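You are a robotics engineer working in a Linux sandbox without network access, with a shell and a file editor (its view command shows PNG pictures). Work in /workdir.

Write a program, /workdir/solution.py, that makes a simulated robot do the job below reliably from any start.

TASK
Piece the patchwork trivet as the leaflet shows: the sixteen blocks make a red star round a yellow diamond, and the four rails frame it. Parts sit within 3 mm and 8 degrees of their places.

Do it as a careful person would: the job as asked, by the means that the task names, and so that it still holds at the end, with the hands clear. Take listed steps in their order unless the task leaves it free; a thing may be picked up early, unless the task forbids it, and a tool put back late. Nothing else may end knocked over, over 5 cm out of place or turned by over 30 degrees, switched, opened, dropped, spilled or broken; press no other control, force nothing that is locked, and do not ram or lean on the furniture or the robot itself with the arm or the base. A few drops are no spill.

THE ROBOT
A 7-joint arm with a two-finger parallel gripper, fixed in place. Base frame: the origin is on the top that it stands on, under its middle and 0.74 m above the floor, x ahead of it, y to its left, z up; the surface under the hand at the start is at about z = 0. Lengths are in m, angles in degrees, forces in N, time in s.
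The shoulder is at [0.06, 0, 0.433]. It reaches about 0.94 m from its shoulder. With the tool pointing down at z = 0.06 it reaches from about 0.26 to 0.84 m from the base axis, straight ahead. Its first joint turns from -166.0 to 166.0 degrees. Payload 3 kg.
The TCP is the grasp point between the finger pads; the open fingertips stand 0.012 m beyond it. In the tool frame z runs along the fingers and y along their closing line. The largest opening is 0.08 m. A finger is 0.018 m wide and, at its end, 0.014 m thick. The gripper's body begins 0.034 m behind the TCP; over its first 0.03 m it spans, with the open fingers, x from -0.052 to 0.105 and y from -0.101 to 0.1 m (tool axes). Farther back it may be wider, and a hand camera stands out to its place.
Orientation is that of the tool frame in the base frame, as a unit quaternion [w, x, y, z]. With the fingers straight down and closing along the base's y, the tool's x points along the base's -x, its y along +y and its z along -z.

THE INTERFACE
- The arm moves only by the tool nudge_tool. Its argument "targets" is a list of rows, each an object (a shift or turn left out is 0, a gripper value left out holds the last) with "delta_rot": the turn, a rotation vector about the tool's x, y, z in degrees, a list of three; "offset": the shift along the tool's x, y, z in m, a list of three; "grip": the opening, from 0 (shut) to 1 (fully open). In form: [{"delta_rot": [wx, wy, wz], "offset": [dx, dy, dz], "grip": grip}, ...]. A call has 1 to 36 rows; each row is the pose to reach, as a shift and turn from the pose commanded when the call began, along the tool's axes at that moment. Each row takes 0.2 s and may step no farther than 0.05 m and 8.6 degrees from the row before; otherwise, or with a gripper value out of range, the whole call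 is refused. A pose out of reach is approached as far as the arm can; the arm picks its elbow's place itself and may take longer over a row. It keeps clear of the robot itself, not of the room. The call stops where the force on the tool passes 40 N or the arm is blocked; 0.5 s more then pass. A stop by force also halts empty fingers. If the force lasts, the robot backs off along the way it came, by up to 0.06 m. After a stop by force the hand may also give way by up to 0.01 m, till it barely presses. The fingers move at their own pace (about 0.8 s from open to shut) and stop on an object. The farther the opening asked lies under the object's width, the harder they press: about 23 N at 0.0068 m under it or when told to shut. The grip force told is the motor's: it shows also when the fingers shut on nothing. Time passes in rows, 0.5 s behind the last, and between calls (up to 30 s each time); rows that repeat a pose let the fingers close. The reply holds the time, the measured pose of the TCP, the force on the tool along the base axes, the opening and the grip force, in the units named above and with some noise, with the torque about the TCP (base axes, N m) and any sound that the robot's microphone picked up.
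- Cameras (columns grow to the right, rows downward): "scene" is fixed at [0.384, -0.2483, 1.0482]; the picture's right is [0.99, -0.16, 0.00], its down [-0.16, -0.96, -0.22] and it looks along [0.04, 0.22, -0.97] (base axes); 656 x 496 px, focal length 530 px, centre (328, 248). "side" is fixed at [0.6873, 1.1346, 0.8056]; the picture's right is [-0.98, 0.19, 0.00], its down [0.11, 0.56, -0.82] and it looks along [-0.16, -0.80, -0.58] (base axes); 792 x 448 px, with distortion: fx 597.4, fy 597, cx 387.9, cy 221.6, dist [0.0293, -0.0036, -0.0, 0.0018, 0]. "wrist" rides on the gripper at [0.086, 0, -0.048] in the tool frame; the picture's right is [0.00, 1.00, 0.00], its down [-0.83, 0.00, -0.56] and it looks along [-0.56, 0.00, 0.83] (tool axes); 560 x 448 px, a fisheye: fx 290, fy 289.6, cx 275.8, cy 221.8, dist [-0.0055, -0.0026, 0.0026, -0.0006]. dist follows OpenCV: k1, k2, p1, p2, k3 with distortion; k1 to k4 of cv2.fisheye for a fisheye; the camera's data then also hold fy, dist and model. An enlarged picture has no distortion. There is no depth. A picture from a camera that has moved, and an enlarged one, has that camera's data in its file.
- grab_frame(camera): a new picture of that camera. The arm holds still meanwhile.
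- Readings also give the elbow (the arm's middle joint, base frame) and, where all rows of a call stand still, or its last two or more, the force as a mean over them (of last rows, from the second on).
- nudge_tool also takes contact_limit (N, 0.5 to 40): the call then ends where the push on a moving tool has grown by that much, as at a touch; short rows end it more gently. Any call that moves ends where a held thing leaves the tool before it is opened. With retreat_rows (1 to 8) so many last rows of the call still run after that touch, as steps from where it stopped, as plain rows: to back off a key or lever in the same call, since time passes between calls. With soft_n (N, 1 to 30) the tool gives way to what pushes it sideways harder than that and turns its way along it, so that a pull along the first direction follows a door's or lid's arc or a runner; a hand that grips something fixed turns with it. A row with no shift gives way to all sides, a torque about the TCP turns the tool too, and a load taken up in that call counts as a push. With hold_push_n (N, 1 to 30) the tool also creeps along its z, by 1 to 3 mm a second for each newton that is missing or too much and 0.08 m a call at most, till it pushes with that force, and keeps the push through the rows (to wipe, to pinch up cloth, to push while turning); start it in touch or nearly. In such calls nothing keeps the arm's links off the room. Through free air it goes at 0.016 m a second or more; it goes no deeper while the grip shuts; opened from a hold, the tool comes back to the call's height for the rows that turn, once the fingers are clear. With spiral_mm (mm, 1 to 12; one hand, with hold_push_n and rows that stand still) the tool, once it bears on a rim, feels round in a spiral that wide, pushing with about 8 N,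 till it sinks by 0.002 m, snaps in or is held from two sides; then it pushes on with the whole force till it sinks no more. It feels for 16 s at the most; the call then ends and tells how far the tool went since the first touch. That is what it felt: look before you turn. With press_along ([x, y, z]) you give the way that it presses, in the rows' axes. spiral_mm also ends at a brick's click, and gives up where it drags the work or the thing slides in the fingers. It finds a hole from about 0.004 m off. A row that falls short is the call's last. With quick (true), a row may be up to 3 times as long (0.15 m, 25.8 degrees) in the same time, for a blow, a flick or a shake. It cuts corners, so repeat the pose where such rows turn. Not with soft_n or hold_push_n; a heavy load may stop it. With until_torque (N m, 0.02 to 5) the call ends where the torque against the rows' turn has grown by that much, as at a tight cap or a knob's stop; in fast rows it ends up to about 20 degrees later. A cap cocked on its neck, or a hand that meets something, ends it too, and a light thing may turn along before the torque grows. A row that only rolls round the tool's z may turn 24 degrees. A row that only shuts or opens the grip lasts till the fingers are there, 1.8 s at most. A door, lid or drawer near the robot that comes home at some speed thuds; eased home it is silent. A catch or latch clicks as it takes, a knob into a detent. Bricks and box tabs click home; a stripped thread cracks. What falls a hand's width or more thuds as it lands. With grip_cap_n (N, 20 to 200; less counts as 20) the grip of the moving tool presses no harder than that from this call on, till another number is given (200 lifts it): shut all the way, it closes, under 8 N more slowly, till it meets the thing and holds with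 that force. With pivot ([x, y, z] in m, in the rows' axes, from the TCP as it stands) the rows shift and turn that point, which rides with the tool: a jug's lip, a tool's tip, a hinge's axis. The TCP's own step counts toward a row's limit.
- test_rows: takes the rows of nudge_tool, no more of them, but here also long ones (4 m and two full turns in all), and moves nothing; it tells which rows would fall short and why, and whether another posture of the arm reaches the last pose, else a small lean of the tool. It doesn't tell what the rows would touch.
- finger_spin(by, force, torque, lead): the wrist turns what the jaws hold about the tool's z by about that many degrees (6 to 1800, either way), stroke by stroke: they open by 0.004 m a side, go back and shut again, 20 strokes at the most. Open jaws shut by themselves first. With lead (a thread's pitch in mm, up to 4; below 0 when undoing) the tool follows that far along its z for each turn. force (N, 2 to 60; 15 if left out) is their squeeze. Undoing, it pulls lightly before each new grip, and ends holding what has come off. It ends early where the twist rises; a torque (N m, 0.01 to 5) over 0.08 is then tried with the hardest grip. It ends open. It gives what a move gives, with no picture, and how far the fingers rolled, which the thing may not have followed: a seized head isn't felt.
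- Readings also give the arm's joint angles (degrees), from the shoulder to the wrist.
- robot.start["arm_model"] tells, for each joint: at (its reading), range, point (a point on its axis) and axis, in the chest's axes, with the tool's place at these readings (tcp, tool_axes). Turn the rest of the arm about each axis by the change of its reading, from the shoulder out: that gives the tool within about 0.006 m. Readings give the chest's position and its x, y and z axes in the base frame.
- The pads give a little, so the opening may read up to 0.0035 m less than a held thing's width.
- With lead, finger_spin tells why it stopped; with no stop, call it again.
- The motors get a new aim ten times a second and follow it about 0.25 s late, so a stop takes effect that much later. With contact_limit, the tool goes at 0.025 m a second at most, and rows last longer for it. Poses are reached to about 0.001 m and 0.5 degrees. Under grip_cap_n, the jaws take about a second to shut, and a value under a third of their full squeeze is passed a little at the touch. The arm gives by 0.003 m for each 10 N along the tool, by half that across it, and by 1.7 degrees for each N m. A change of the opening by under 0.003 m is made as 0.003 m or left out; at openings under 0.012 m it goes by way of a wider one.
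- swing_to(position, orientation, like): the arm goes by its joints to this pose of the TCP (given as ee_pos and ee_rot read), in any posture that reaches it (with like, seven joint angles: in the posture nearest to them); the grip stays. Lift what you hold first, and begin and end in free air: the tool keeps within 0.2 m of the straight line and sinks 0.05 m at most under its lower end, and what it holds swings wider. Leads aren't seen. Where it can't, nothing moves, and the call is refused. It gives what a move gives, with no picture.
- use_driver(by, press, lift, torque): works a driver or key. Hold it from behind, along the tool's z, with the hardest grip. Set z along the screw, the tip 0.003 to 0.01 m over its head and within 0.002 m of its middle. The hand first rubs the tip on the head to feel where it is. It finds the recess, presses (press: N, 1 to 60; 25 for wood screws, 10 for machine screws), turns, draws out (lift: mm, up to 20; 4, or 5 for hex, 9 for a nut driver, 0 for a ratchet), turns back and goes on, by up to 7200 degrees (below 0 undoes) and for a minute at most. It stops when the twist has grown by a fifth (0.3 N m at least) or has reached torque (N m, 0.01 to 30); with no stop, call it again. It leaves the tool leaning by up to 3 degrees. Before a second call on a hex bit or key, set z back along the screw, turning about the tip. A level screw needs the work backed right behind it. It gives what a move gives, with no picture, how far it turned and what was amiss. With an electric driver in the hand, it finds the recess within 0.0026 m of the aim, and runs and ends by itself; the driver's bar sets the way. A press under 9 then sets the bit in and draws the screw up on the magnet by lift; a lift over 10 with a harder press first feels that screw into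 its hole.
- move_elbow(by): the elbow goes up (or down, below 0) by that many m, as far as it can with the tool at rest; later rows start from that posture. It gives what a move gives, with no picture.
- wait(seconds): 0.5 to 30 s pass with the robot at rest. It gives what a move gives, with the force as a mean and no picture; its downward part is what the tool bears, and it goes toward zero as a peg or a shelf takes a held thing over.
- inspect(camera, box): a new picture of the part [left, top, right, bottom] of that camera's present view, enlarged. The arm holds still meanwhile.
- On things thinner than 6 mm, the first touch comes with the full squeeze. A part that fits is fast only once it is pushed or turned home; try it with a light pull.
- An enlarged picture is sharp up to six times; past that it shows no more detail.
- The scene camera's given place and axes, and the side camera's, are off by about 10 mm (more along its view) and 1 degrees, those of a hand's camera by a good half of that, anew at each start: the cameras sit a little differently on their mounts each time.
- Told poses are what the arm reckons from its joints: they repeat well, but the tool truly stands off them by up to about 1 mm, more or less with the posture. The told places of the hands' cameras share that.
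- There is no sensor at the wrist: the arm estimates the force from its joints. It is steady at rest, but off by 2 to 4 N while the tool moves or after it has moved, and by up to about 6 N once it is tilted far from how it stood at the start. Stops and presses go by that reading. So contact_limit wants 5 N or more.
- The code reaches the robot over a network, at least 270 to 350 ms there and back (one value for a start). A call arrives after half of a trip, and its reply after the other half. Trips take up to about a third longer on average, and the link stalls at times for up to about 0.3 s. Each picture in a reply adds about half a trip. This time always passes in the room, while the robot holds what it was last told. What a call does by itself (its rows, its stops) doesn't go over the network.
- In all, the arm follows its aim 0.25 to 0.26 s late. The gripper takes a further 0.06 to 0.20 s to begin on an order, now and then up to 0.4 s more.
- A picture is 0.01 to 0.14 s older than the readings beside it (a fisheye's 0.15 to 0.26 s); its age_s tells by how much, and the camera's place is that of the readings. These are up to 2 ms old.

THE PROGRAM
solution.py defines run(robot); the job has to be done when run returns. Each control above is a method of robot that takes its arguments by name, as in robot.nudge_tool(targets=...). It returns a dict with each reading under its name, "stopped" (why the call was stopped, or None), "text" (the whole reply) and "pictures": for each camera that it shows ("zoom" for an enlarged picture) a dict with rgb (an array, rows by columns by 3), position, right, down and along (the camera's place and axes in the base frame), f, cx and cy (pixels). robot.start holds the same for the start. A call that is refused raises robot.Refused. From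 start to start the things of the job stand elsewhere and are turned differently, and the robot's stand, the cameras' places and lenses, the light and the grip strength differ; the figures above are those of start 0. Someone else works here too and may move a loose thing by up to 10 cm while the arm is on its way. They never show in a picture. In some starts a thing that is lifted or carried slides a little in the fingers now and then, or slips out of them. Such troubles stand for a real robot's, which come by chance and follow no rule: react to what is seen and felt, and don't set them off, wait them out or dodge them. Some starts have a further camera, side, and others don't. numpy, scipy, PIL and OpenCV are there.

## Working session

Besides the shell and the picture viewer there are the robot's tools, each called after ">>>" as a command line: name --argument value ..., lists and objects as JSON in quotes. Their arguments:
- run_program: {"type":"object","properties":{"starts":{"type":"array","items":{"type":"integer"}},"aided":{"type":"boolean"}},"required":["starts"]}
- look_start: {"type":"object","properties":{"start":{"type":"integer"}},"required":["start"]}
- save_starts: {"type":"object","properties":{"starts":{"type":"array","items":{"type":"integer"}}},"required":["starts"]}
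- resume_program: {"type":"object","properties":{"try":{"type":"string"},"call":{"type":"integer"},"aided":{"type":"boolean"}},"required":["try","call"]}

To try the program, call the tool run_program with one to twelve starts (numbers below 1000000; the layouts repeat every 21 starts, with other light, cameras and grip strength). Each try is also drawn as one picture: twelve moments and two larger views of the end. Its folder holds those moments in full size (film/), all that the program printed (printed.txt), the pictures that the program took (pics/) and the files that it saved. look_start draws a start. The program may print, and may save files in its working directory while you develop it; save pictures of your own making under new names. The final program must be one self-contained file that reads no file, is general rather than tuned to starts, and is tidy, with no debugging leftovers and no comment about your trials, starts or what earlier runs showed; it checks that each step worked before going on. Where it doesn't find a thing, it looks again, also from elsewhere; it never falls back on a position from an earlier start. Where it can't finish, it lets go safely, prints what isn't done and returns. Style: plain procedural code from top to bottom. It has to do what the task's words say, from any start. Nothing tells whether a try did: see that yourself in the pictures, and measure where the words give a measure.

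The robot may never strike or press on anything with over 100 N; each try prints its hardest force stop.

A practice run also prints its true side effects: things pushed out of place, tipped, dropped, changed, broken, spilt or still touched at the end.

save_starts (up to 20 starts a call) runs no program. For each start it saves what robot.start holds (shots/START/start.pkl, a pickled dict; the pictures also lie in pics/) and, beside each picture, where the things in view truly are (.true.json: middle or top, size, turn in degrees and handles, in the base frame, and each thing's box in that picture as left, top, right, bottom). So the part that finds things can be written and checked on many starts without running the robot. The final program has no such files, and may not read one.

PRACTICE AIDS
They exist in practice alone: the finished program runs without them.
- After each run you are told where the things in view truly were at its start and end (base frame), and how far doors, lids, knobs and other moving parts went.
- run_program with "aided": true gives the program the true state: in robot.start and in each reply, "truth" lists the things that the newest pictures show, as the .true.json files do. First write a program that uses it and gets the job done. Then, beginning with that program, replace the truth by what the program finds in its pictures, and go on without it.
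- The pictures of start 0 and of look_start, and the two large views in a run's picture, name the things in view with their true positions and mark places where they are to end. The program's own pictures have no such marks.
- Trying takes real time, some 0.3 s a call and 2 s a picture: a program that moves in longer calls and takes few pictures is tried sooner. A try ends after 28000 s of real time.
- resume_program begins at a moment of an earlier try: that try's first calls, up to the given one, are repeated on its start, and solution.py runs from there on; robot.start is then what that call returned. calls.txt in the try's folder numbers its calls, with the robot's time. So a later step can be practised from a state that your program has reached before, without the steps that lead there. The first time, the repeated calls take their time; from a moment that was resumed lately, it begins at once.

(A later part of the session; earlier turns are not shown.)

>>> run_program --starts '[134,138,131,116,119,121,122,123]'

```text
start 134: the program ran to its end; ended at 6265 s after 3687 calls; force stops 0; side effects: none; picture: runs/030_start134/film.png
truly, at the start (base frame, m): trivet backboard middle [0.501, 0.016, 0.013], turned 144.0 degrees; cream quilt block middle [0.776, 0.284, 0.015], turned 134.0 degrees; red and cream quilt block middle [0.415, 0.394, 0.007], turned 74.0 degrees; red and cream quilt block middle [0.723, 0.337, 0.015], turned 135.0 degrees; cream quilt block middle [0.569, 0.212, 0.015], turned 20.0 degrees; red and cream quilt block middle [0.769, 0.171, 0.015], turned -44.0 degrees; blue and yellow quilt block middle [0.304, -0.082, 0.015], turned -43.0 degrees; blue and yellow quilt block middle [0.854, 0.247, 0.015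], turned -55.0 degrees; red and cream quilt block middle [0.648, 0.313, 0.015], turned -77.0 degrees; red and cream quilt block middle [0.716, 0.224, 0.015], turned 42.0 degrees; blue and yellow quilt block middle [0.356, -0.136, 0.015], turned 44.0 degrees; blue and yellow quilt block middle [0.252, -0.028, 0.015], turned -43.0 degrees; red and cream quilt block middle [0.709, 0.111, 0.015], turned 136.0 degrees; cream quilt block middle [0.435, -0.195, 0.015], turned -129.0 degrees; red and cream quilt block middle [0.656, 0.164, 0.015], turned -137.0 degrees; red and cream quilt block middle [0.608, 0.38, 0.015], turned -60.0 degrees
truly, at the end (base frame, m): trivet backboard middle [0.491, 0.056, 0.013], turned 133.0 degrees; cream quilt block middle [0.495, 0.154, 0.018], turned 42.0 degrees; red and cream quilt block middle [0.461, 0.122, 0.018], turned 132.0 degrees; red and cream quilt block middle [0.427, 0.09, 0.018], turned 43.0 degrees; cream quilt block middle [0.588, 0.053, 0.018], turned 38.0 degrees; red and cream quilt block middle [0.456, -0.007, 0.018], turned 129.0 degrees; blue and yellow quilt block middle [0.49, 0.023, 0.018], turned 40.0 degrees; blue and yellow quilt block middle [0.459, 0.057, 0.018], turned -48.0 degrees; red and cream quilt block middle [0.526, 0.12, 0.018], turned -49.0 degrees; red and cream quilt block middle [0.557, 0.086, 0.018], turned 39.0 degrees; blue and yellow quilt block middle [0.524, 0.055, 0.018], turned 129.0 degrees; blue and yellow quilt block middle [0.493, 0.089, 0.018], turned -139.0 degrees; red and cream quilt block middle [0.521, -0.01, 0.018], turned -51.0 degrees; cream quilt block middle [0.488, -0.041, 0.018], turned -140.0 degrees; red and cream quilt block middle [0.555, 0.022, 0.018], turned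 -142.0 degrees; red and cream quilt block middle [0.425, 0.026, 0.018], turned -139.0 degrees
ool; the commanded pose is now the measured one
Trouble with a rail part: the board is lost
Trouble with a rail part: the board is lost
Trouble with a rail part: the board is lost
Trouble with a rail part: the board is lost
Trouble with a rail part: the board is lost
Trouble with a rail part: the board is lost
Trouble with a rail part: the board is lost
Trouble with a rail part: the board is lost
Trouble with a rail part: the board is lost
Trouble with a rail part: the board is lost
Trouble with a rail part: the board is lost
Trouble with a rail part: the board is lost
Trouble with a rail part: the board is lost
Trouble with a rail part: the board is lost
Trouble with a rail part: the board is lost
Trouble with a rail part: the board is lost
Trouble with a rail part: the board is lost
Trouble with a rail part: the board is lost
Trouble with a rail part: the board is lost
Trouble with a rail part: the board is lost
Trouble with a rail part: the board is lost
Trouble with a rail part: the board is lost
Trouble with a rail part: the board is lost
Trouble with a rail part: the board is lost
Trouble with a rail part: the board is lost
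Trouble with a rail part: the board is lost
Trouble with a rail part: the board is lost
Trouble with a rail part: the board is lost
Trouble with a rail part: the board is lost
Trouble with a rail part: the board is lost
Trouble with a rail part: the board is lost
Trouble with a rail part: the board is lost
Trouble with a rail part: the board is lost
Trouble with a rail part: the board is lost
Trouble with a rail part: the board is lost
Trouble with a rail part: the board is lost
Trouble with a red part: the part could not be set down
Trouble with a red part: the held thing left the tool; the commanded pose is now the measured one
Trouble with a red part: the held thing left the tool; the commanded pose is now the measured one
Trouble with a rail part: the board is lost
Trouble with a rail part: a loose part lies in the way
Trouble with a rail part: the board is lost
Trouble with a rail part: the board is lost
Trouble with a rail part: the board is lost
Trouble with a rail part: the board is lost
Trouble with a rail part: the board is lost
Trouble with a rail part: the board is lost
Trouble with a rail part: the board is lost
Trouble with a rail part: the board is lost
Trouble with a rail part: the board is lost
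Trouble with a rail part: the board is lost
Giving up: the board is lost
Not done: no part at seats 17 (rail), 18 (rail)

start 138: the program ran to its end; ended at 1081 s after 654 calls; force stops 0; side effects: none; picture: runs/030_start138/film.png
truly, at the start (base frame, m): trivet backboard middle [0.456, 0.006, 0.013], turned 128.0 degrees; cream quilt block middle [0.741, 0.249, 0.015], turned 134.0 degrees; red and cream quilt block middle [0.546, 0.347, 0.011], turned 133.0 degrees; red and cream quilt block middle [0.688, 0.302, 0.015], turned 135.0 degrees; cream quilt block middle [0.567, 0.182, 0.015], turned -132.0 degrees; red and cream quilt block middle [0.752, 0.13, 0.015], turned -142.0 degrees; blue and yellow quilt block middle [0.27, -0.095, 0.015], turned -45.0 degrees; blue and yellow quilt block middle [0.828, 0.193, 0.015], turned -73.0 degrees; red and cream quilt block middle [0.628, 0.242, 0.015], turned 46.0 degrees; red and cream quilt block middle [0.681, 0.189, 0.015], turned 42.0 degrees; blue and yellow quilt block middle [0.32, -0.151, 0.015], turned 42.0 degrees; blue and yellow quilt block middle [0.23, -0.029, 0.015], turned -152.0 degrees; red and cream quilt block middle [0.674, 0.076, 0.015], turned 136.0 degrees; cream quilt block middle [0.381, -0.183, 0.015], turned 57.0 degrees; red and cream quilt block middle [0.621, 0.129, 0.015], turned -137.0 degrees; red and cream quilt block middle [0.444, 0.401, 0.007], turned 148.0 degrees
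truly, at the end (base frame, m): trivet backboard middle [0.449, 0.023, 0.013], turned 131.0 degrees; cream quilt block middle [0.352, 0.029, 0.018], turned 132.0 degrees; red and cream quilt block middle [0.485, 0.085, 0.018], turned -49.0 degrees; red and cream quilt block middle [0.42, 0.09, 0.018], turned 132.0 degrees; cream quilt block middle [0.443, -0.074, 0.018], turned -138.0 degrees; red and cream quilt block middle [0.382, -0.006, 0.018], turned -138.0 degrees; blue and yellow quilt block middle [0.451, 0.055, 0.018], turned -139.0 degrees; blue and yellow quilt block middle [0.416, 0.024, 0.018], turned -49.0 degrees; red and cream quilt block middle [0.413, -0.04, 0.018], turned 132.0 degrees; red and cream quilt block middle [0.517, 0.051, 0.018], turned 40.0 degrees; blue and yellow quilt block middle [0.447, -0.01, 0.018], turned 42.0 degrees; blue and yellow quilt block middle [0.481, 0.021, 0.018], turned 131.0 degrees; red and cream quilt block middle [0.478, -0.044, 0.018], turned -49.0 degrees; cream quilt block middle [0.547, 0.016, 0.018], turned 131.0 degrees; red and cream quilt block middle [0.512, -0.014, 0.018], turned -139.0 degrees; red and cream quilt block middle [0.386, 0.06, 0.018], turned 41.0 degrees
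Trouble with a red part: stopped in row 5: the held thing left the tool; the commanded pose is now the measured one
Trouble with a rail part: stopped in row 4: the held thing left the tool; the commanded pose is now the measured one
The trivet is pieced.

start 131: the program ran to its end; ended at 1147 s after 662 calls; force stops 0; side effects: none; picture: runs/030_start131/film.png
truly, at the start (base frame, m): trivet backboard middle [0.263, 0.216, 0.013], turned -173.0 degrees; cream quilt block middle [0.347, 0.6, 0.015], turned 179.0 degrees; red and cream quilt block middle [0.031, 0.431, 0.007], turned 50.0 degrees; red and cream quilt block middle [0.272, 0.6, 0.015], turned -180.0 degrees; cream quilt block middle [0.272, 0.43, 0.015], turned -87.0 degrees; red and cream quilt block middle [0.422, 0.515, 0.015], turned 1.0 degrees; blue and yellow quilt block middle [0.264, 0.01, 0.015], turned 6.0 degrees; blue and yellow quilt block middle [0.431, 0.63, 0.015], turned 96.0 degrees; red and cream quilt block middle [0.276, 0.541, 0.015], turned 92.0 degrees; red and cream quilt block middle [0.347, 0.515, 0.015], turned 87.0 degrees; blue and yellow quilt block middle [0.339, 0.014, 0.015], turned 93.0 degrees; blue and yellow quilt block middle [0.199, 0.005, 0.015], turned 0.0 degrees; red and cream quilt block middle [0.422, 0.43, 0.015], turned -179.0 degrees; cream quilt block middle [0.414, 0.017, 0.015], turned -177.0 degrees; red and cream quilt block middle [0.337, 0.393, 0.015], turned 5.0 degrees; red and cream quilt block middle [0.152, 0.62, 0.013], turned -103.0 degrees
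truly, at the end (base frame, m): trivet backboard middle [0.289, 0.251, 0.013], turned -173.0 degrees; cream quilt block middle [0.229, 0.175, 0.018], turned -85.0 degrees; red and cream quilt block middle [0.32, 0.185, 0.018], turned -173.0 degrees; red and cream quilt block middle [0.275, 0.18, 0.018], turned -84.0 degrees; cream quilt block middle [0.35, 0.327, 0.018], turned -83.0 degrees; red and cream quilt block middle [0.218, 0.265, 0.018], turned -173.0 degrees; blue and yellow quilt block middle [0.264, 0.27, 0.018], turned -84.0 degrees; blue and yellow quilt block middle [0.314, 0.23, 0.018], turned 97.0 degrees; red and cream quilt block middle [0.258, 0.317, 0.018], turned 7.0 degrees; red and cream quilt block middle [0.304, 0.323, 0.018], turned 97.0 degrees; blue and yellow quilt block middle [0.309, 0.276, 0.018], turned -173.0 degrees; blue and yellow quilt block middle [0.269, 0.225, 0.018], turned 7.0 degrees; red and cream quilt block middle [0.361, 0.236, 0.018], turned 7.0 degrees; cream quilt block middle [0.365, 0.191, 0.018], turned -174.0 degrees; red and cream quilt block middle [0.355, 0.282, 0.018], turned -84.0 degrees; red and cream quilt block middle [0.223, 0.22, 0.018], turned 97.0 degrees
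The trivet is pieced.

start 116: the program ran to its end; ended at 1786 s after 1154 calls; force stops 0; side effects: none; picture: runs/030_start116/film.png
truly, at the start (base frame, m): trivet backboard middle [0.483, 0.061, 0.013], turned -137.0 degrees; cream quilt block middle [0.822, 0.279, 0.015], turned 135.0 degrees; red and cream quilt block middle [0.68, 0.405, 0.015], turned 85.0 degrees; red and cream quilt block middle [0.745, 0.353, 0.015], turned 110.0 degrees; cream quilt block middle [0.603, 0.217, 0.015], turned -132.0 degrees; red and cream quilt block middle [0.783, 0.182, 0.015], turned -32.0 degrees; blue and yellow quilt block middle [0.321, -0.066, 0.015], turned -42.0 degrees; blue and yellow quilt block middle [0.867, 0.222, 0.015], turned 50.0 degrees; red and cream quilt block middle [0.644, 0.268, 0.015], turned 113.0 degrees; red and cream quilt block middle [0.716, 0.225, 0.015], turned 42.0 degrees; blue and yellow quilt block middle [0.393, -0.098, 0.015], turned 143.0 degrees; blue and yellow quilt block middle [0.268, -0.014, 0.015], turned -42.0 degrees; red and cream quilt block middle [0.709, 0.111, 0.015], turned 136.0 degrees; cream quilt block middle [0.411, -0.171, 0.015], turned -52.0 degrees; red and cream quilt block middle [0.632, 0.148, 0.015], turned 17.0 degrees; red and cream quilt block middle [0.451, 0.454, 0.007], turned 15.0 degrees
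truly, at the end (base frame, m): trivet backboard middle [0.483, 0.061, 0.013], turned -137.0 degrees; cream quilt block middle [0.386, 0.065, 0.018], turned 133.0 degrees; red and cream quilt block middle [0.453, 0.127, 0.018], turned 134.0 degrees; red and cream quilt block middle [0.745, 0.353, 0.015], turned 110.0 degrees; cream quilt block middle [0.48, -0.036, 0.018], turned -138.0 degrees; red and cream quilt block middle [0.519, 0.125, 0.018], turned -47.0 degrees; blue and yellow quilt block middle [0.483, 0.029, 0.018], turned 40.0 degrees; blue and yellow quilt block middle [0.451, 0.063, 0.018], turned -48.0 degrees; red and cream quilt block middle [0.55, 0.092, 0.018], turned 41.0 degrees; red and cream quilt block middle [0.448, -0.003, 0.018], turned 133.0 degrees; blue and yellow quilt block middle [0.516, 0.06, 0.018], turned 133.0 degrees; blue and yellow quilt block middle [0.484, 0.093, 0.018], turned -138.0 degrees; red and cream quilt block middle [0.514, -0.005, 0.018], turned -48.0 degrees; cream quilt block middle [0.487, 0.159, 0.018], turned -47.0 degrees; red and cream quilt block middle [0.548, 0.026, 0.018], turned -137.0 degrees; red and cream quilt block middle [0.417, 0.03, 0.018], turned -137.0 degrees
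Trouble with a red part: the held thing left the tool; the commanded pose is now the measured one
Trouble with a red part: the held thing left the tool; the commanded pose is now the measured one
Trouble with a red part: no such part can be reached
Trouble with a red part: no such part can be reached
Trouble with a red part: no such part can be reached
Trouble with a red part: no such part can be reached
Trouble with a red part: no such part can be reached
Trouble with a red part: no such part can be reached
Trouble with a red part: no such part can be reached
Trouble with a red part: no such part can be reached
Trouble with a red part: no such part can be reached
Trouble with a red part: no such part can be reached
Trouble with a red part: no such part can be reached
Trouble with a red part: no such part can be reached
Trouble with a red part: no such part can be reached
Trouble with a red part: no such part can be reached
Trouble with a red part: no such part can be reached
Trouble with a red part: no such part can be reached
Trouble with a red part: no such part can be reached
Trouble with a red part: no such part can be reached
Not done: no part at seats 15 (red), 17 (rail), 18 (rail), 19 (rail), 20 (rail)

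start 119: the program ran to its end; ended at 4973 s after 2632 calls; force stops 0; side effects: none; picture: runs/030_start119/film.png
truly, at the start (base frame, m): trivet backboard middle [0.403, -0.021, 0.013], turned -135.0 degrees; cream quilt block middle [0.705, 0.214, 0.015], turned 134.0 degrees; red and cream quilt block middle [0.299, 0.32, 0.007], turned -32.0 degrees; red and cream quilt block middle [0.652, 0.267, 0.015], turned 135.0 degrees; cream quilt block middle [0.532, 0.147, 0.015], turned -132.0 degrees; red and cream quilt block middle [0.722, 0.068, 0.015], turned 116.0 degrees; blue and yellow quilt block middle [0.229, -0.129, 0.015], turned -42.0 degrees; blue and yellow quilt block middle [0.746, 0.169, 0.015], turned -51.0 degrees; red and cream quilt block middle [0.592, 0.207, 0.015], turned 46.0 degrees; red and cream quilt block middle [0.645, 0.154, 0.015], turned 42.0 degrees; blue and yellow quilt block middle [0.282, -0.182, 0.015], turned 45.0 degrees; blue and yellow quilt block middle [0.197, -0.067, 0.015], turned 61.0 degrees; red and cream quilt block middle [0.607, 0.002, 0.015], turned 134.0 degrees; cream quilt block middle [0.46, -0.178, 0.007], turned -137.0 degrees; red and cream quilt block middle [0.585, 0.094, 0.015], turned -137.0 degrees; red and cream quilt block middle [0.469, 0.182, 0.015], turned -23.0 degrees
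truly, at the end (base frame, m): trivet backboard middle [0.413, -0.025, 0.013], turned -133.0 degrees; cream quilt block middle [0.315, -0.029, 0.018], turned 136.0 degrees; red and cream quilt block middle [0.349, -0.061, 0.018], turned -133.0 degrees; red and cream quilt block middle [0.347, 0.005, 0.018], turned 47.0 degrees; cream quilt block middle [0.415, -0.123, 0.018], turned 139.0 degrees; red and cream quilt block middle [0.443, 0.04, 0.018], turned -41.0 degrees; blue and yellow quilt block middle [0.412, 0.006, 0.018], turned -131.0 degrees; blue and yellow quilt block middle [0.314, -0.428, 0.007], turned 30.0 degrees; red and cream quilt block middle [0.383, -0.092, 0.018], turned 139.0 degrees; red and cream quilt block middle [0.379, 0.038, 0.018], turned 137.0 degrees; blue and yellow quilt block middle [0.446, -0.025, 0.018], turned 139.0 degrees; blue and yellow quilt block middle [0.414, -0.059, 0.018], turned 51.0 degrees; red and cream quilt block middle [0.479, -0.057, 0.018], turned -128.0 degrees; cream quilt block middle [0.511, -0.023, 0.018], turned -35.0 degrees; red and cream quilt block middle [0.478, 0.009, 0.018], turned 53.0 degrees; red and cream quilt block middle [0.448, -0.09, 0.018], turned -39.0 degrees
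Trouble with a blue part: the held thing left the tool; the commanded pose is now the measured one
Trouble with a blue part: the part could not be set down
Trouble with a blue part: the held thing left the tool; the commanded pose is now the measured one
Trouble with a red part: stopped in row 1: the held thing left the tool; the commanded pose is now the measured one
Trouble with a blue part: stopped in row 5: the held thing left the tool; the commanded pose is now the measured one
Trouble with a blue part: stopped in row 5: the held thing left the tool; the commanded pose is now the measured one
Not done: no part at seats 11 (blue), 17 (rail), 18 (rail), 19 (rail), 20 (rail)

start 121: the program ran to its end; ended at 1249 s after 739 calls; force stops 0; side effects: none; picture: runs/030_start121/film.png
truly, at the start (base frame, m): trivet backboard middle [0.454, 0.035, 0.013], turned -43.0 degrees; cream quilt block middle [0.776, 0.284, 0.015], turned 134.0 degrees; red and cream quilt block middle [0.42, 0.423, 0.007], turned -129.0 degrees; red and cream quilt block middle [0.723, 0.337, 0.015], turned 135.0 degrees; cream quilt block middle [0.53, 0.181, 0.007], turned 36.0 degrees; red and cream quilt block middle [0.769, 0.171, 0.015], turned -44.0 degrees; blue and yellow quilt block middle [0.319, -0.067, 0.015], turned -42.0 degrees; blue and yellow quilt block middle [0.812, 0.226, 0.015], turned -158.0 degrees; red and cream quilt block middle [0.663, 0.277, 0.015], turned 46.0 degrees; red and cream quilt block middle [0.716, 0.224, 0.015], turned 42.0 degrees; blue and yellow quilt block middle [0.372, -0.12, 0.015], turned 45.0 degrees; blue and yellow quilt block middle [0.266, -0.014, 0.015], turned -43.0 degrees; red and cream quilt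 block middle [0.651, 0.073, 0.012], turned 165.0 degrees; cream quilt block middle [0.43, -0.195, 0.015], turned 141.0 degrees; red and cream quilt block middle [0.716, 0.117, 0.015], turned 166.0 degrees; red and cream quilt block middle [0.638, 0.452, 0.007], turned -59.0 degrees
truly, at the end (base frame, m): trivet backboard middle [0.454, 0.035, 0.013], turned -44.0 degrees; cream quilt block middle [0.357, 0.033, 0.018], turned 136.0 degrees; red and cream quilt block middle [0.486, 0.101, 0.018], turned -43.0 degrees; red and cream quilt block middle [0.42, 0.099, 0.018], turned 136.0 degrees; cream quilt block middle [0.552, 0.037, 0.018], turned 47.0 degrees; red and cream quilt block middle [0.39, 0.001, 0.018], turned -135.0 degrees; blue and yellow quilt block middle [0.487, 0.036, 0.018], turned 136.0 degrees; blue and yellow quilt block middle [0.422, 0.034, 0.018], turned -43.0 degrees; red and cream quilt block middle [0.519, 0.069, 0.018], turned 47.0 degrees; red and cream quilt block middle [0.424, -0.031, 0.018], turned 136.0 degrees; blue and yellow quilt block middle [0.456, 0.002, 0.018], turned 46.0 degrees; blue and yellow quilt block middle [0.454, 0.067, 0.018], turned -133.0 degrees; red and cream quilt block middle [0.52, 0.003, 0.018], turned -134.0 degrees; cream quilt block middle [0.452, 0.132, 0.018], turned 137.0 degrees; red and cream quilt block middle [0.488, -0.029, 0.018], turned -44.0 degrees; red and cream quilt block middle [0.389, 0.067, 0.018], turned 46.0 degrees
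Trouble with a cream part: the held thing left the tool; the commanded pose is now the measured one
Trouble with a blue part: the held thing left the tool; the commanded pose is now the measured one
Trouble with a rail part: stopped in row 4: the held thing left the tool; the commanded pose is now the measured one
Trouble with a rail part: stopped in row 6: the held thing left the tool; the commanded pose is now the measured one
The trivet is pieced.

start 122: the program ran to its end; ended at 1165 s after 711 calls; force stops 0; side effects: none; picture: runs/030_start122/film.png
truly, at the start (base frame, m): trivet backboard middle [0.475, 0.027, 0.013], turned -131.0 degrees; cream quilt block middle [0.742, 0.267, 0.015], turned 123.0 degrees; red and cream quilt block middle [0.543, 0.267, 0.015], turned -139.0 degrees; red and cream quilt block middle [0.692, 0.309, 0.015], turned -133.0 degrees; cream quilt block middle [0.584, 0.195, 0.015], turned -134.0 degrees; red and cream quilt block middle [0.748, 0.143, 0.015], turned -46.0 degrees; blue and yellow quilt block middle [0.311, -0.055, 0.015], turned -41.0 degrees; blue and yellow quilt block middle [0.813, 0.23, 0.015], turned -110.0 degrees; red and cream quilt block middle [0.646, 0.253, 0.015], turned 43.0 degrees; red and cream quilt block middle [0.697, 0.198, 0.015], turned 40.0 degrees; blue and yellow quilt block middle [0.365, -0.107, 0.015], turned 46.0 degrees; blue and yellow quilt block middle [0.257, -0.003, 0.015], turned -42.0 degrees; red and cream quilt block middle [0.686, 0.085, 0.015], turned 134.0 degrees; cream quilt block middle [0.419, -0.16, 0.015], turned 136.0 degrees; red and cream quilt block middle [0.635, 0.14, 0.015], turned -139.0 degrees; red and cream quilt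 block middle [0.559, 0.511, 0.007], turned 111.0 degrees
truly, at the end (base frame, m): trivet backboard middle [0.467, 0.032, 0.013], turned -132.0 degrees; cream quilt block middle [0.463, 0.129, 0.018], turned 138.0 degrees; red and cream quilt block middle [0.531, 0.068, 0.018], turned 47.0 degrees; red and cream quilt block middle [0.431, 0.095, 0.018], turned 137.0 degrees; cream quilt block middle [0.471, -0.065, 0.018], turned -132.0 degrees; red and cream quilt block middle [0.404, -0.003, 0.018], turned -133.0 degrees; blue and yellow quilt block middle [0.468, 0.0, 0.018], turned 48.0 degrees; blue and yellow quilt block middle [0.435, 0.031, 0.018], turned -43.0 degrees; red and cream quilt block middle [0.497, 0.098, 0.018], turned -43.0 degrees; red and cream quilt block middle [0.437, -0.034, 0.018], turned 137.0 degrees; blue and yellow quilt block middle [0.499, 0.034, 0.018], turned 138.0 degrees; blue and yellow quilt block middle [0.466, 0.064, 0.018], turned -133.0 degrees; red and cream quilt block middle [0.502, -0.031, 0.018], turned -43.0 degrees; cream quilt block middle [0.564, 0.036, 0.018], turned -132.0 degrees; red and cream quilt block middle [0.533, 0.003, 0.018], turned -133.0 degrees; red and cream quilt block middle [0.4, 0.062, 0.018], turned 47.0 degrees
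Trouble with a blue part: the held thing left the tool; the commanded pose is now the measured one
Trouble with a blue part: stopped in row 5: the held thing left the tool; the commanded pose is now the measured one
Trouble with a red part: the held thing left the tool; the commanded pose is now the measured one
Trouble with a red part: stopped in row 5: the held thing left the tool; the commanded pose is now the measured one
The trivet is pieced.

start 123: the program ran to its end; ended at 1132 s after 658 calls; force stops 0; side effects: none; picture: runs/030_start123/film.png
truly, at the start (base frame, m): trivet backboard middle [0.438, 0.014, 0.013], turned -135.0 degrees; cream quilt block middle [0.742, 0.239, 0.015], turned -15.0 degrees; red and cream quilt block middle [0.409, 0.277, 0.007], turned 50.0 degrees; red and cream quilt block middle [0.688, 0.302, 0.015], turned 135.0 degrees; cream quilt block middle [0.559, 0.165, 0.015], turned -51.0 degrees; red and cream quilt block middle [0.774, 0.111, 0.013], turned -38.0 degrees; blue and yellow quilt block middle [0.268, -0.105, 0.015], turned -40.0 degrees; blue and yellow quilt block middle [0.825, 0.171, 0.015], turned -4.0 degrees; red and cream quilt block middle [0.628, 0.242, 0.015], turned 46.0 degrees; red and cream quilt block middle [0.677, 0.153, 0.015], turned -44.0 degrees; blue and yellow quilt block middle [0.322, -0.156, 0.015], turned 47.0 degrees; blue and yellow quilt block middle [0.213, -0.054, 0.015], turned -41.0 degrees; red and cream quilt block middle [0.639, 0.031, 0.014], turned -139.0 degrees; cream quilt block middle [0.377, -0.208, 0.015], turned 137.0 degrees; red and cream quilt block middle [0.595, 0.098, 0.015], turned 128.0 degrees; red and cream quilt block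 middle [0.6, 0.408, 0.011], turned -94.0 degrees
truly, at the end (base frame, m): trivet backboard middle [0.438, 0.014, 0.013], turned -135.0 degrees; cream quilt block middle [0.34, 0.014, 0.018], turned 135.0 degrees; red and cream quilt block middle [0.503, 0.046, 0.018], turned 45.0 degrees; red and cream quilt block middle [0.373, -0.019, 0.018], turned -135.0 degrees; cream quilt block middle [0.536, 0.014, 0.018], turned 45.0 degrees; red and cream quilt block middle [0.373, 0.046, 0.018], turned 46.0 degrees; blue and yellow quilt block middle [0.438, 0.046, 0.018], turned -136.0 degrees; blue and yellow quilt block middle [0.406, 0.013, 0.018], turned -45.0 degrees; red and cream quilt block middle [0.471, 0.079, 0.018], turned -45.0 degrees; red and cream quilt block middle [0.406, -0.051, 0.018], turned 135.0 degrees; blue and yellow quilt block middle [0.471, 0.013, 0.018], turned 135.0 degrees; blue and yellow quilt block middle [0.438, -0.019, 0.018], turned 45.0 degrees; red and cream quilt block middle [0.472, -0.051, 0.018], turned -45.0 degrees; cream quilt block middle [0.439, 0.112, 0.018], turned 135.0 degrees; red and cream quilt block middle [0.503, -0.018, 0.018], turned -135.0 degrees; red and cream quilt block middle [0.405, 0.079, 0.018], turned 136.0 degrees
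The trivet is pieced.
```

```bash
cd /workdir; for d in runs/02[378]* runs/030*; do echo "$d slips $(grep -c 'STOPPED.*left the tool' $d/out.txt) picks $(grep -c 'close_on -> (True' $d/out.txt) slid $(grep -E 'measure_grip' $d/out.txt | python3 -c "
import sys,re
L=sys.stdin.read().splitlines();n=0
for a,b in zip(L,L[1:]):
    if '->' not in a and '->' in b:
        x=[float(v) for v in re.findall(r'\((-?[\d.]+) (-?[\d.]+) (-?[\d.]+) r',a)[0]];y=[float(v) for v in re.findall(r'\((-?[\d.]+) (-?[\d.]+) (-?[\d.]+) r',b)[0]]
        n+=abs(x[2]-y[2])>1.5
print(n)")"; done; grep -B5 -A1 "STOPPED" runs/030_start122/out.txt runs/030_start121/out.txt -h | cut -c1-210
```

```text
runs/023_start29 slips 0 picks 22 slid 0
runs/023_start35 slips 3 picks 26 slid 1
runs/023_start40 slips 0 picks 21 slid 0
runs/023_start46 slips 0 picks 24 slid 0
runs/023_start47 slips 4 picks 27 slid 0
runs/027_start106 slips 1 picks 26 slid 0
runs/027_start107 slips 0 picks 24 slid 0
runs/027_start108 slips 0 picks 21 slid 0
runs/027_start111 slips 2 picks 23 slid 1
runs/027_start114 slips 0 picks 21 slid 0
runs/027_start115 slips 0 picks 23 slid 0
runs/028_start109 slips 0 picks 22 slid 0
runs/028_start110 slips 4 picks 28 slid 3
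runs/028_start112 slips 0 picks 21 slid 0
runs/028_start113 slips 0 picks 20 slid 0
runs/028_start117 slips 0 picks 16 slid 0
runs/028_start118 slips 0 picks 21 slid 0
runs/028_start120 slips 0 picks 21 slid 0
runs/028_start135 slips 0 picks 21 slid 1
runs/030_start116 slips 2 picks 19 slid 1
runs/030_start119 slips 8 picks 73 slid 1
runs/030_start121 slips 4 picks 27 slid 2
runs/030_start122 slips 4 picks 26 slid 2
runs/030_start123 slips 0 picks 21 slid 0
runs/030_start131 slips 0 picks 22 slid 0
runs/030_start134 slips 9 picks 95 slid 18
runs/030_start138 slips 2 picks 24 slid 0
 301|  303 pick ('blue', '(311.1 -56.2 22.2 y138.9 t0.0)')
 307|  311 look_at_part -> (True, 'v41', '(312.3 -55.5 23.7 y138.8 t0.7)', '0.16')
 317|  324 grip_gently -> (True, 0.044)
 317|  324 close_on -> (True, '(311.6 -56.4 22.3 y138.8 t0.0)')
 319|  326 pick -> (True, 0.044, '(312.4 -54.7 85.8 y48.8 t0.1)', '(-0.2 0.0 6.8 r[ 0. -0. 90.])')
 321|  328 STOPPED the held thing left the tool; the commanded pose is now the measured one (352.2 -24.7 81.1 y-11.1 t1.1) [3.6, -0.2, -0.8]
 321|  328 swing raised RuntimeError('the held thing left the tool; the commanded pose is now the measured one')
--
 573|  579 fill ('=========', 10, 'blue')
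 573|  579 pick ('blue', '(812.4 229.3 20.5 y70.5 t0.0)')
 579|  585 look_at_part -> (True, 'v67', '(812.7 228.6 23.2 y70.1 t0.0)', '0.15')
 591|  598 grip_gently -> (True, 0.044)
 591|  598 close_on -> (True, '(813.1 229.7 22.1 y70.1 t0.0)')
 593|  600 STOPPED stopped in row 5: the held thing left the tool; the commanded pose is now the measured one (813.7 229.9 86.3 y-110.2 t11.7) [1.8, -0.8, -1.0]
 593|  600 pick raised RuntimeError('stopped in row 5: the held thing left the tool; the commanded pose is now the measured one')
--
 648|  650 pick ('red', '(748.3 141.0 20.8 y134.7 t0.0)')
 658|  661 look_at_part -> (True, 'v74', '(748.5 141.2 22.1 y133.6 t0.0)', '0.17')
 671|  674 grip_gently -> (True, 0.044)
 671|  674 close_on -> (True, '(748.5 141.2 22.1 y133.6 t0.0)')
 673|  675 pick -> (True, 0.044, '(748.2 141.0 83.5 y-46.3 t0.6)', '(0.7 0.0 6.9 r[   0.    0. -180.])')
 682|  682 STOPPED the held thing left the tool; the commanded pose is now the measured one (479.1 26.0 272.9 y-99.1 t0.5) [1.6, -0.2, 0.1]
 682|  682 swing raised RuntimeError('the held thing left the tool; the commanded pose is now the measured one')
--
 762|  735 set_aside -> ('(399.9 250.4 72.2 y-90.0 t0.3)', 'red', '(400.1 250.9 13.9 y90.2 t0.0)')
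 762|  735 pick ('red', '(400.1 250.9 13.9 y90.2 t0.0)')
 766|  737 look_at_part -> (True, 'v81', '(400.3 249.5 15.5 y90.2 t0.0)', '0.14')
 778|  750 grip_gently -> (True, 0.044)
 778|  750 close_on -> (True, '(400.3 250.7 14.0 y90.2 t0.0)')
 779|  751 STOPPED stopped in row 5: the held thing left the tool; the commanded pose is now the measured one (401.0 248.9 67.6 y-89.9 t0.3) [1.6, -0.7, -2.8]
 779|  751 pick raised RuntimeError('stopped in row 5: the held thing left the tool; the commanded pose is now the measured one')
--
 203|  197 pick ('cream', '(492.4 245.5 19.0 y78.4 t0.0)')
 206|  200 look_at_part -> (True, 'v32', '(491.5 246.2 21.3 y79.1 t13.5)', '0.14')
 217|  214 grip_gently -> (True, 0.0437)
 217|  214 close_on -> (True, '(491.1 246.3 20.9 y79.1 t13.5)')
 219|  216 pick -> (True, 0.0437, '(489.8 245.1 82.1 y-12.6 t13.5)', '(0.1 0.0 6.8 r[ 0.  0. 90.])')
 220|  218 STOPPED the held thing left the tool; the commanded pose is now the measured one (494.0 35.0 71.5 y-32.1 t5.2) [0.2, 0.0, -0.5]
 220|  218 swing raised RuntimeError('the held thing left the tool; the commanded pose is now the measured one')
--
 526|  543 pick ('blue', '(264.3 -13.6 22.0 y137.6 t0.0)')
 532|  552 look_at_part -> (True, 'v64', '(265.0 -12.4 23.3 y137.1 t0.0)', '0.17')
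 544|  566 grip_gently -> (True, 0.0437)
 544|  566 close_on -> (True, '(264.0 -12.9 22.5 y137.1 t0.0)')
 547|  568 pick -> (True, 0.0437, '(324.7 -16.0 67.8 y47.0 t0.3)', '(0.3 0.0 6.5 r[-0.  0. 90.])')
 554|  575 STOPPED the held thing left the tool; the commanded pose is now the measured one (450.6 67.9 68.2 y-40.2 t0.0) [-0.9, -2.3, -1.5]
 554|  575 swing raised RuntimeError('the held thing left the tool; the commanded pose is now the measured one')
--
 990|  958 fill ('=========', 17, 'rail')
 991|  958 pick ('rail', '(261.1 -175.5 22.4 y-45.1 t0.0)')
 995|  963 look_at_part -> (True, 'v97', '(260.6 -174.9 21.7 y-45.0 t0.0)', '0.11')
1005|  976 grip_gently -> (True, 0.021)
1005|  976 close_on -> (True, '(260.4 -174.7 22.5 y-45.0 t0.0)')
1006|  978 STOPPED stopped in row 4: the held thing left the tool; the commanded pose is now the measured one (274.7 -186.9 54.0 y134.8 t0.0) [-0.3, -1.2, -0.5]
1006|  978 pick raised RuntimeError('stopped in row 4: the held thing left the tool; the commanded pose is now the measured one')
--
1296| 1165 fill ('=========', 19, 'rail')
1296| 1165 pick ('rail', '(187.6 -247.9 21.8 y-45.0 t0.0)')
1304| 1170 look_at_part -> (True, 'v116', '(188.7 -247.3 23.2 y-45.2 t0.0)', '0.14')
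1318| 1183 grip_gently -> (True, 0.021)
1318| 1183 close_on -> (True, '(188.9 -247.4 22.8 y-45.2 t0.0)')
1321| 1185 STOPPED stopped in row 6: the held thing left the tool; the commanded pose is now the measured one (205.2 -280.2 59.8 y135.0 t0.3) [2.3, -0.7, -0.6]
1321| 1185 pick raised RuntimeError('stopped in row 6: the held thing left the tool; the commanded pose is now the measured one')
```

```bash
cd /workdir; grep -n -m1 "=========', 10" runs/030_start119/out.txt; grep -n "=====" runs/030_start119/out.txt | cut -c1-60 | tr '\n' ';' | sed 's/fill (.=========., //g'; echo; awk "/=========', 10/{p=1} p" runs/030_start119/out.txt | grep -v -E "board_is_there|grip_gently -> .True|find_board_again $" | cut -c1-200 | head -95
```

```text
345:1129| 1052 fill ('=========', 10, 'blue')
10:  90|   75 0, 'cream');30: 167|  160 1, 'red');42: 205|  198 2, 'red');54: 235|  232 3, 'cream');66: 266|  268 4, 'red');78: 306|  308 5, 'blue');90: 338|  342 6, 'blue');103: 374|  383 7, 'red');115: 413|  425 8, 'red');127: 448|  462 9, 'blue');345:1129| 1052 10, 'blue');706:2716| 2357 11, 'red');729:2785| 2426 12, 'cream');745:2827| 2469 13, 'red');761:2880| 2520 14, 'red');811:3042| 2664 15, 'cream');836:3124| 2744 8, 'red');870:3215| 2826 10, 'blue');1192:4249| 3893 10, 'blue');
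1129| 1052 fill ('=========', 10, 'blue')
1134| 1057 find_board_again -> (413.6 -24.0 11.4 y-133.1 t0.0)
1134| 1057 move_out ('blue', '(446.5 -23.5 29.9 y-34.3 t0.0)')
1136| 1057 move_out ('blue', '(446.5 -23.5 29.9 y-34.3 t0.0)')
1138| 1057 move_out ('blank', '(291.0 -106.4 9.4 y46.3 t0.0)')
1140| 1057 pick ('blank', '(291.0 -106.4 9.4 y46.3 t0.0)')
1149| 1067 look_at_part -> (True, 'v143', '(291.6 -111.6 12.0 y46.2 t2.8)', '0.15')
1160| 1081 close_on -> (True, '(293.7 -109.4 14.7 y46.2 t2.8)')
1161| 1083 pick -> (True, 0.0437, '(291.3 -111.4 73.3 y46.2 t2.9)', '(0.1 0.0 5.8 r[-0. -0. -0.])')
1161| 1083 set_aside (291.3 -111.4 73.3 y46.2 t2.9)
1176| 1098 search_near (('blank',), array([ 313.1, -424. ,   16.4]))
1187| 1106 tumbled_block -> (310.9 -424.2 13.8 y30.2 t3.8)
1187| 1106 search_near -> ('v146', ['blank(310.1 -422.3 18.8 y29.8 t0.0)'])
1187| 1106 set_aside -> ('(308.8 -423.9 208.5 y-179.8 t20.1)', 'blank', '(310.1 -422.3 18.8 y29.8 t0.0)')
1195| 1117 find_board_again -> (413.4 -24.1 11.4 y-133.1 t0.0)
1195| 1117 move_out ('blue', '(446.5 -23.5 29.9 y-34.3 t0.0)')
1197| 1117 move_out ('blue', '(446.5 -23.5 29.9 y-34.3 t0.0)')
1199| 1117 move_out ('blank', '(310.1 -422.3 18.8 y29.8 t0.0)')
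1199| 1117 pick ('blank', '(310.1 -422.3 18.8 y29.8 t0.0)')
1207| 1127 look_at_part -> (False, 'v149', '(310.1 -422.3 18.8 y29.8 t0.0)', '0.25')
1211| 1129 look_at_part -> (True, 'v150', '(311.8 -423.5 11.3 y30.1 t0.0)', '0.20')
1213| 1131 pick -> (False, 0.0, '(298.5 -429.0 80.1 y29.5 t50.1)', None)
1224| 1140 find_board_again -> (413.1 -24.1 11.4 y-133.1 t0.0)
1224| 1140 move_out ('blue', '(446.5 -23.5 29.9 y-34.3 t0.0)')
1227| 1140 move_out ('blue', '(446.5 -23.5 29.9 y-34.3 t0.0)')
1229| 1140 move_out ('blank', '(311.8 -423.5 11.3 y30.1 t0.0)')
1231| 1140 pick ('blank', '(311.8 -423.5 11.3 y30.1 t0.0)')
1249| 1153 look_at_part -> (True, 'v153', '(310.3 -422.1 16.3 y30.1 t0.0)', '0.19')
1275| 1168 close_on -> (True, '(311.0 -423.5 14.4 y30.1 t0.0)')
1280| 1170 pick -> (True, 0.0442, '(311.0 -422.6 74.1 y120.0 t0.5)', '(-0.3 0.0 2.9 r[  0.   0. -90.])')
1280| 1170 set_aside (311.0 -422.6 74.1 y120.0 t0.5)
1298| 1182 search_near (('blank',), array([ 313.2, -424.4,   14.3]))
1313| 1190 tumbled_block -> (312.4 -424.4 14.3 y29.4 t5.8)
1313| 1190 search_near -> ('v156', ['blank(311.3 -424.8 17.7 y29.9 t0.0)'])
1313| 1190 set_aside -> ('(315.5 -420.6 208.8 y60.1 t20.0)', 'blank', '(311.3 -424.8 17.7 y29.9 t0.0)')
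1326| 1200 find_board_again -> (413.3 -24.1 11.4 y-133.2 t0.0)
1326| 1200 move_out ('blue', '(446.5 -23.5 29.9 y-34.3 t0.0)')
1328| 1200 move_out ('blue', '(446.5 -23.5 29.9 y-34.3 t0.0)')
1331| 1200 move_out ('blank', '(311.3 -424.8 17.7 y29.9 t0.0)')
1333| 1200 pick ('blank', '(311.3 -424.8 17.7 y29.9 t0.0)')
1349| 1214 look_at_part -> (True, 'v159', '(311.1 -423.5 16.2 y30.3 t0.0)', '0.21')
1366| 1229 close_on -> (True, '(311.8 -425.0 14.3 y30.3 t0.0)')
1369| 1230 pick -> (True, 0.0442, '(311.2 -423.4 74.6 y120.3 t0.2)', '(-0.1 0.0 3.0 r[  0.   0. -90.])')
1369| 1230 set_aside (311.2 -423.4 74.6 y120.3 t0.2)
1385| 1242 search_near (('blank',), array([ 313.9, -424.2,   14.1]))
1399| 1250 tumbled_block -> (313.6 -424.9 14.2 y-150.4 t3.8)
1399| 1250 search_near -> ('v162', ['blank(313.9 -424.5 16.4 y28.9 t7.3)'])
1399| 1250 set_aside -> ('(316.0 -420.7 208.2 y60.0 t19.9)', 'blank', '(313.9 -424.5 16.4 y28.9 t7.3)')
1409| 1261 find_board_again -> (413.2 -24.1 11.4 y-133.1 t0.0)
1409| 1261 move_out ('blue', '(446.5 -23.5 29.9 y-34.3 t0.0)')
1412| 1261 move_out ('blue', '(446.5 -23.5 29.9 y-34.3 t0.0)')
1415| 1261 move_out ('blank', '(313.9 -424.5 16.4 y28.9 t7.3)')
1415| 1261 pick ('blank', '(313.9 -424.5 16.4 y28.9 t7.3)')
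1425| 1272 look_at_part -> (False, 'v165', '(313.9 -424.5 16.4 y28.9 t7.3)', '0.25')
1428| 1274 look_at_part -> (True, 'v166', '(314.8 -424.2 11.6 y29.9 t0.0)', '0.19')
1429| 1276 pick -> (False, 0.0, '(303.0 -430.6 78.8 y31.0 t42.9)', None)
1438| 1284 find_board_again -> (413.1 -24.3 11.4 y-133.1 t0.0)
1438| 1284 move_out ('blue', '(446.5 -23.5 29.9 y-34.3 t0.0)')
1441| 1284 move_out ('blue', '(446.5 -23.5 29.9 y-34.3 t0.0)')
1443| 1284 move_out ('blank', '(314.8 -424.2 11.6 y29.9 t0.0)')
1445| 1284 pick ('blank', '(314.8 -424.2 11.6 y29.9 t0.0)')
1460| 1298 look_at_part -> (True, 'v169', '(314.7 -425.8 12.1 y29.7 t2.6)', '0.19')
1476| 1313 close_on -> (True, '(313.6 -423.6 14.9 y29.7 t2.6)')
1479| 1315 pick -> (True, 0.0437, '(314.5 -425.1 72.9 y119.3 t2.7)', '(-0.2 0.0 6.8 r[ -0.   0. -90.])')
1479| 1315 set_aside (314.5 -425.1 72.9 y119.3 t2.7)
1494| 1327 search_near (('blank',), array([ 313.5, -424.1,   15.2]))
1509| 1334 tumbled_block -> (313.8 -424.6 13.7 y-59.7 t4.5)
1509| 1334 search_near -> ('v172', ['blank(314.4 -424.2 15.4 y29.9 t0.0)'])
1509| 1334 set_aside -> ('(308.8 -424.3 208.8 y179.9 t19.9)', 'blank', '(314.4 -424.2 15.4 y29.9 t0.0)')
1521| 1346 find_board_again -> (413.3 -24.2 11.4 y-133.3 t0.0)
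1521| 1346 move_out ('blue', '(446.5 -23.5 29.9 y-34.3 t0.0)')
1523| 1346 move_out ('blue', '(446.5 -23.5 29.9 y-34.3 t0.0)')
1525| 1346 move_out ('blank', '(314.4 -424.2 15.4 y29.9 t0.0)')
1528| 1346 pick ('blank', '(314.4 -424.2 15.4 y29.9 t0.0)')
1542| 1360 look_at_part -> (True, 'v175', '(314.8 -425.6 12.3 y30.1 t2.6)', '0.19')
1557| 1374 close_on -> (True, '(313.8 -423.7 14.9 y30.1 t2.6)')
1560| 1376 pick -> (True, 0.0442, '(314.8 -425.6 70.4 y120.0 t2.5)', '(-0.0 0.0 3.2 r[  0.  -0. -90.])')
1560| 1376 set_aside (314.8 -425.6 70.4 y120.0 t2.5)
1575| 1388 search_near (('blank',), array([ 313.3, -423.6,   15.7]))
1591| 1395 tumbled_block -> (313.8 -424.9 13.3 y-59.6 t3.7)
1591| 1395 search_near -> ('v178', ['blank(314.8 -424.4 15.0 y30.1 t0.0)'])
1591| 1395 set_aside -> ('(309.6 -423.7 208.3 y-179.9 t19.9)', 'blank', '(314.8 -424.4 15.0 y30.1 t0.0)')
1603| 1408 find_board_again -> (413.2 -24.1 11.4 y-133.3 t0.0)
1603| 1408 move_out ('blue', '(446.5 -23.5 29.9 y-34.3 t0.0)')
1606| 1408 move_out ('blue', '(446.5 -23.5 29.9 y-34.3 t0.0)')
1608| 1408 move_out ('blank', '(314.8 -424.4 15.0 y30.1 t0.0)')
1610| 1408 pick ('blank', '(314.8 -424.4 15.0 y30.1 t0.0)')
1623| 1422 look_at_part -> (True, 'v181', '(313.0 -423.1 16.2 y30.1 t0.0)', '0.19')
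1640| 1438 close_on -> (True, '(313.7 -424.6 14.3 y30.1 t0.0)')
1643| 1439 pick -> (True, 0.0442, '(312.6 -424.0 73.9 y119.9 t0.3)', '(-0.4 -0.0 2.9 r[  0.  -0. -90.])')
1643| 1439 set_aside (312.6 -424.0 73.9 y119.9 t0.3)
1659| 1451 search_near (('blank',), array([ 313.5, -424. ,   14.3]))
1672| 1459 tumbled_block -> (313.6 -423.9 14.1 y-150.9 t7.1)
1672| 1459 search_near -> ('v184', ['blank(314.1 -424.1 14.9 y29.7 t0.0)'])
1672| 1459 set_aside -> ('(308.8 -423.5 208.9 y-179.9 t20.0)', 'blank', '(314.1 -424.1 14.9 y29.7 t0.0)')
```

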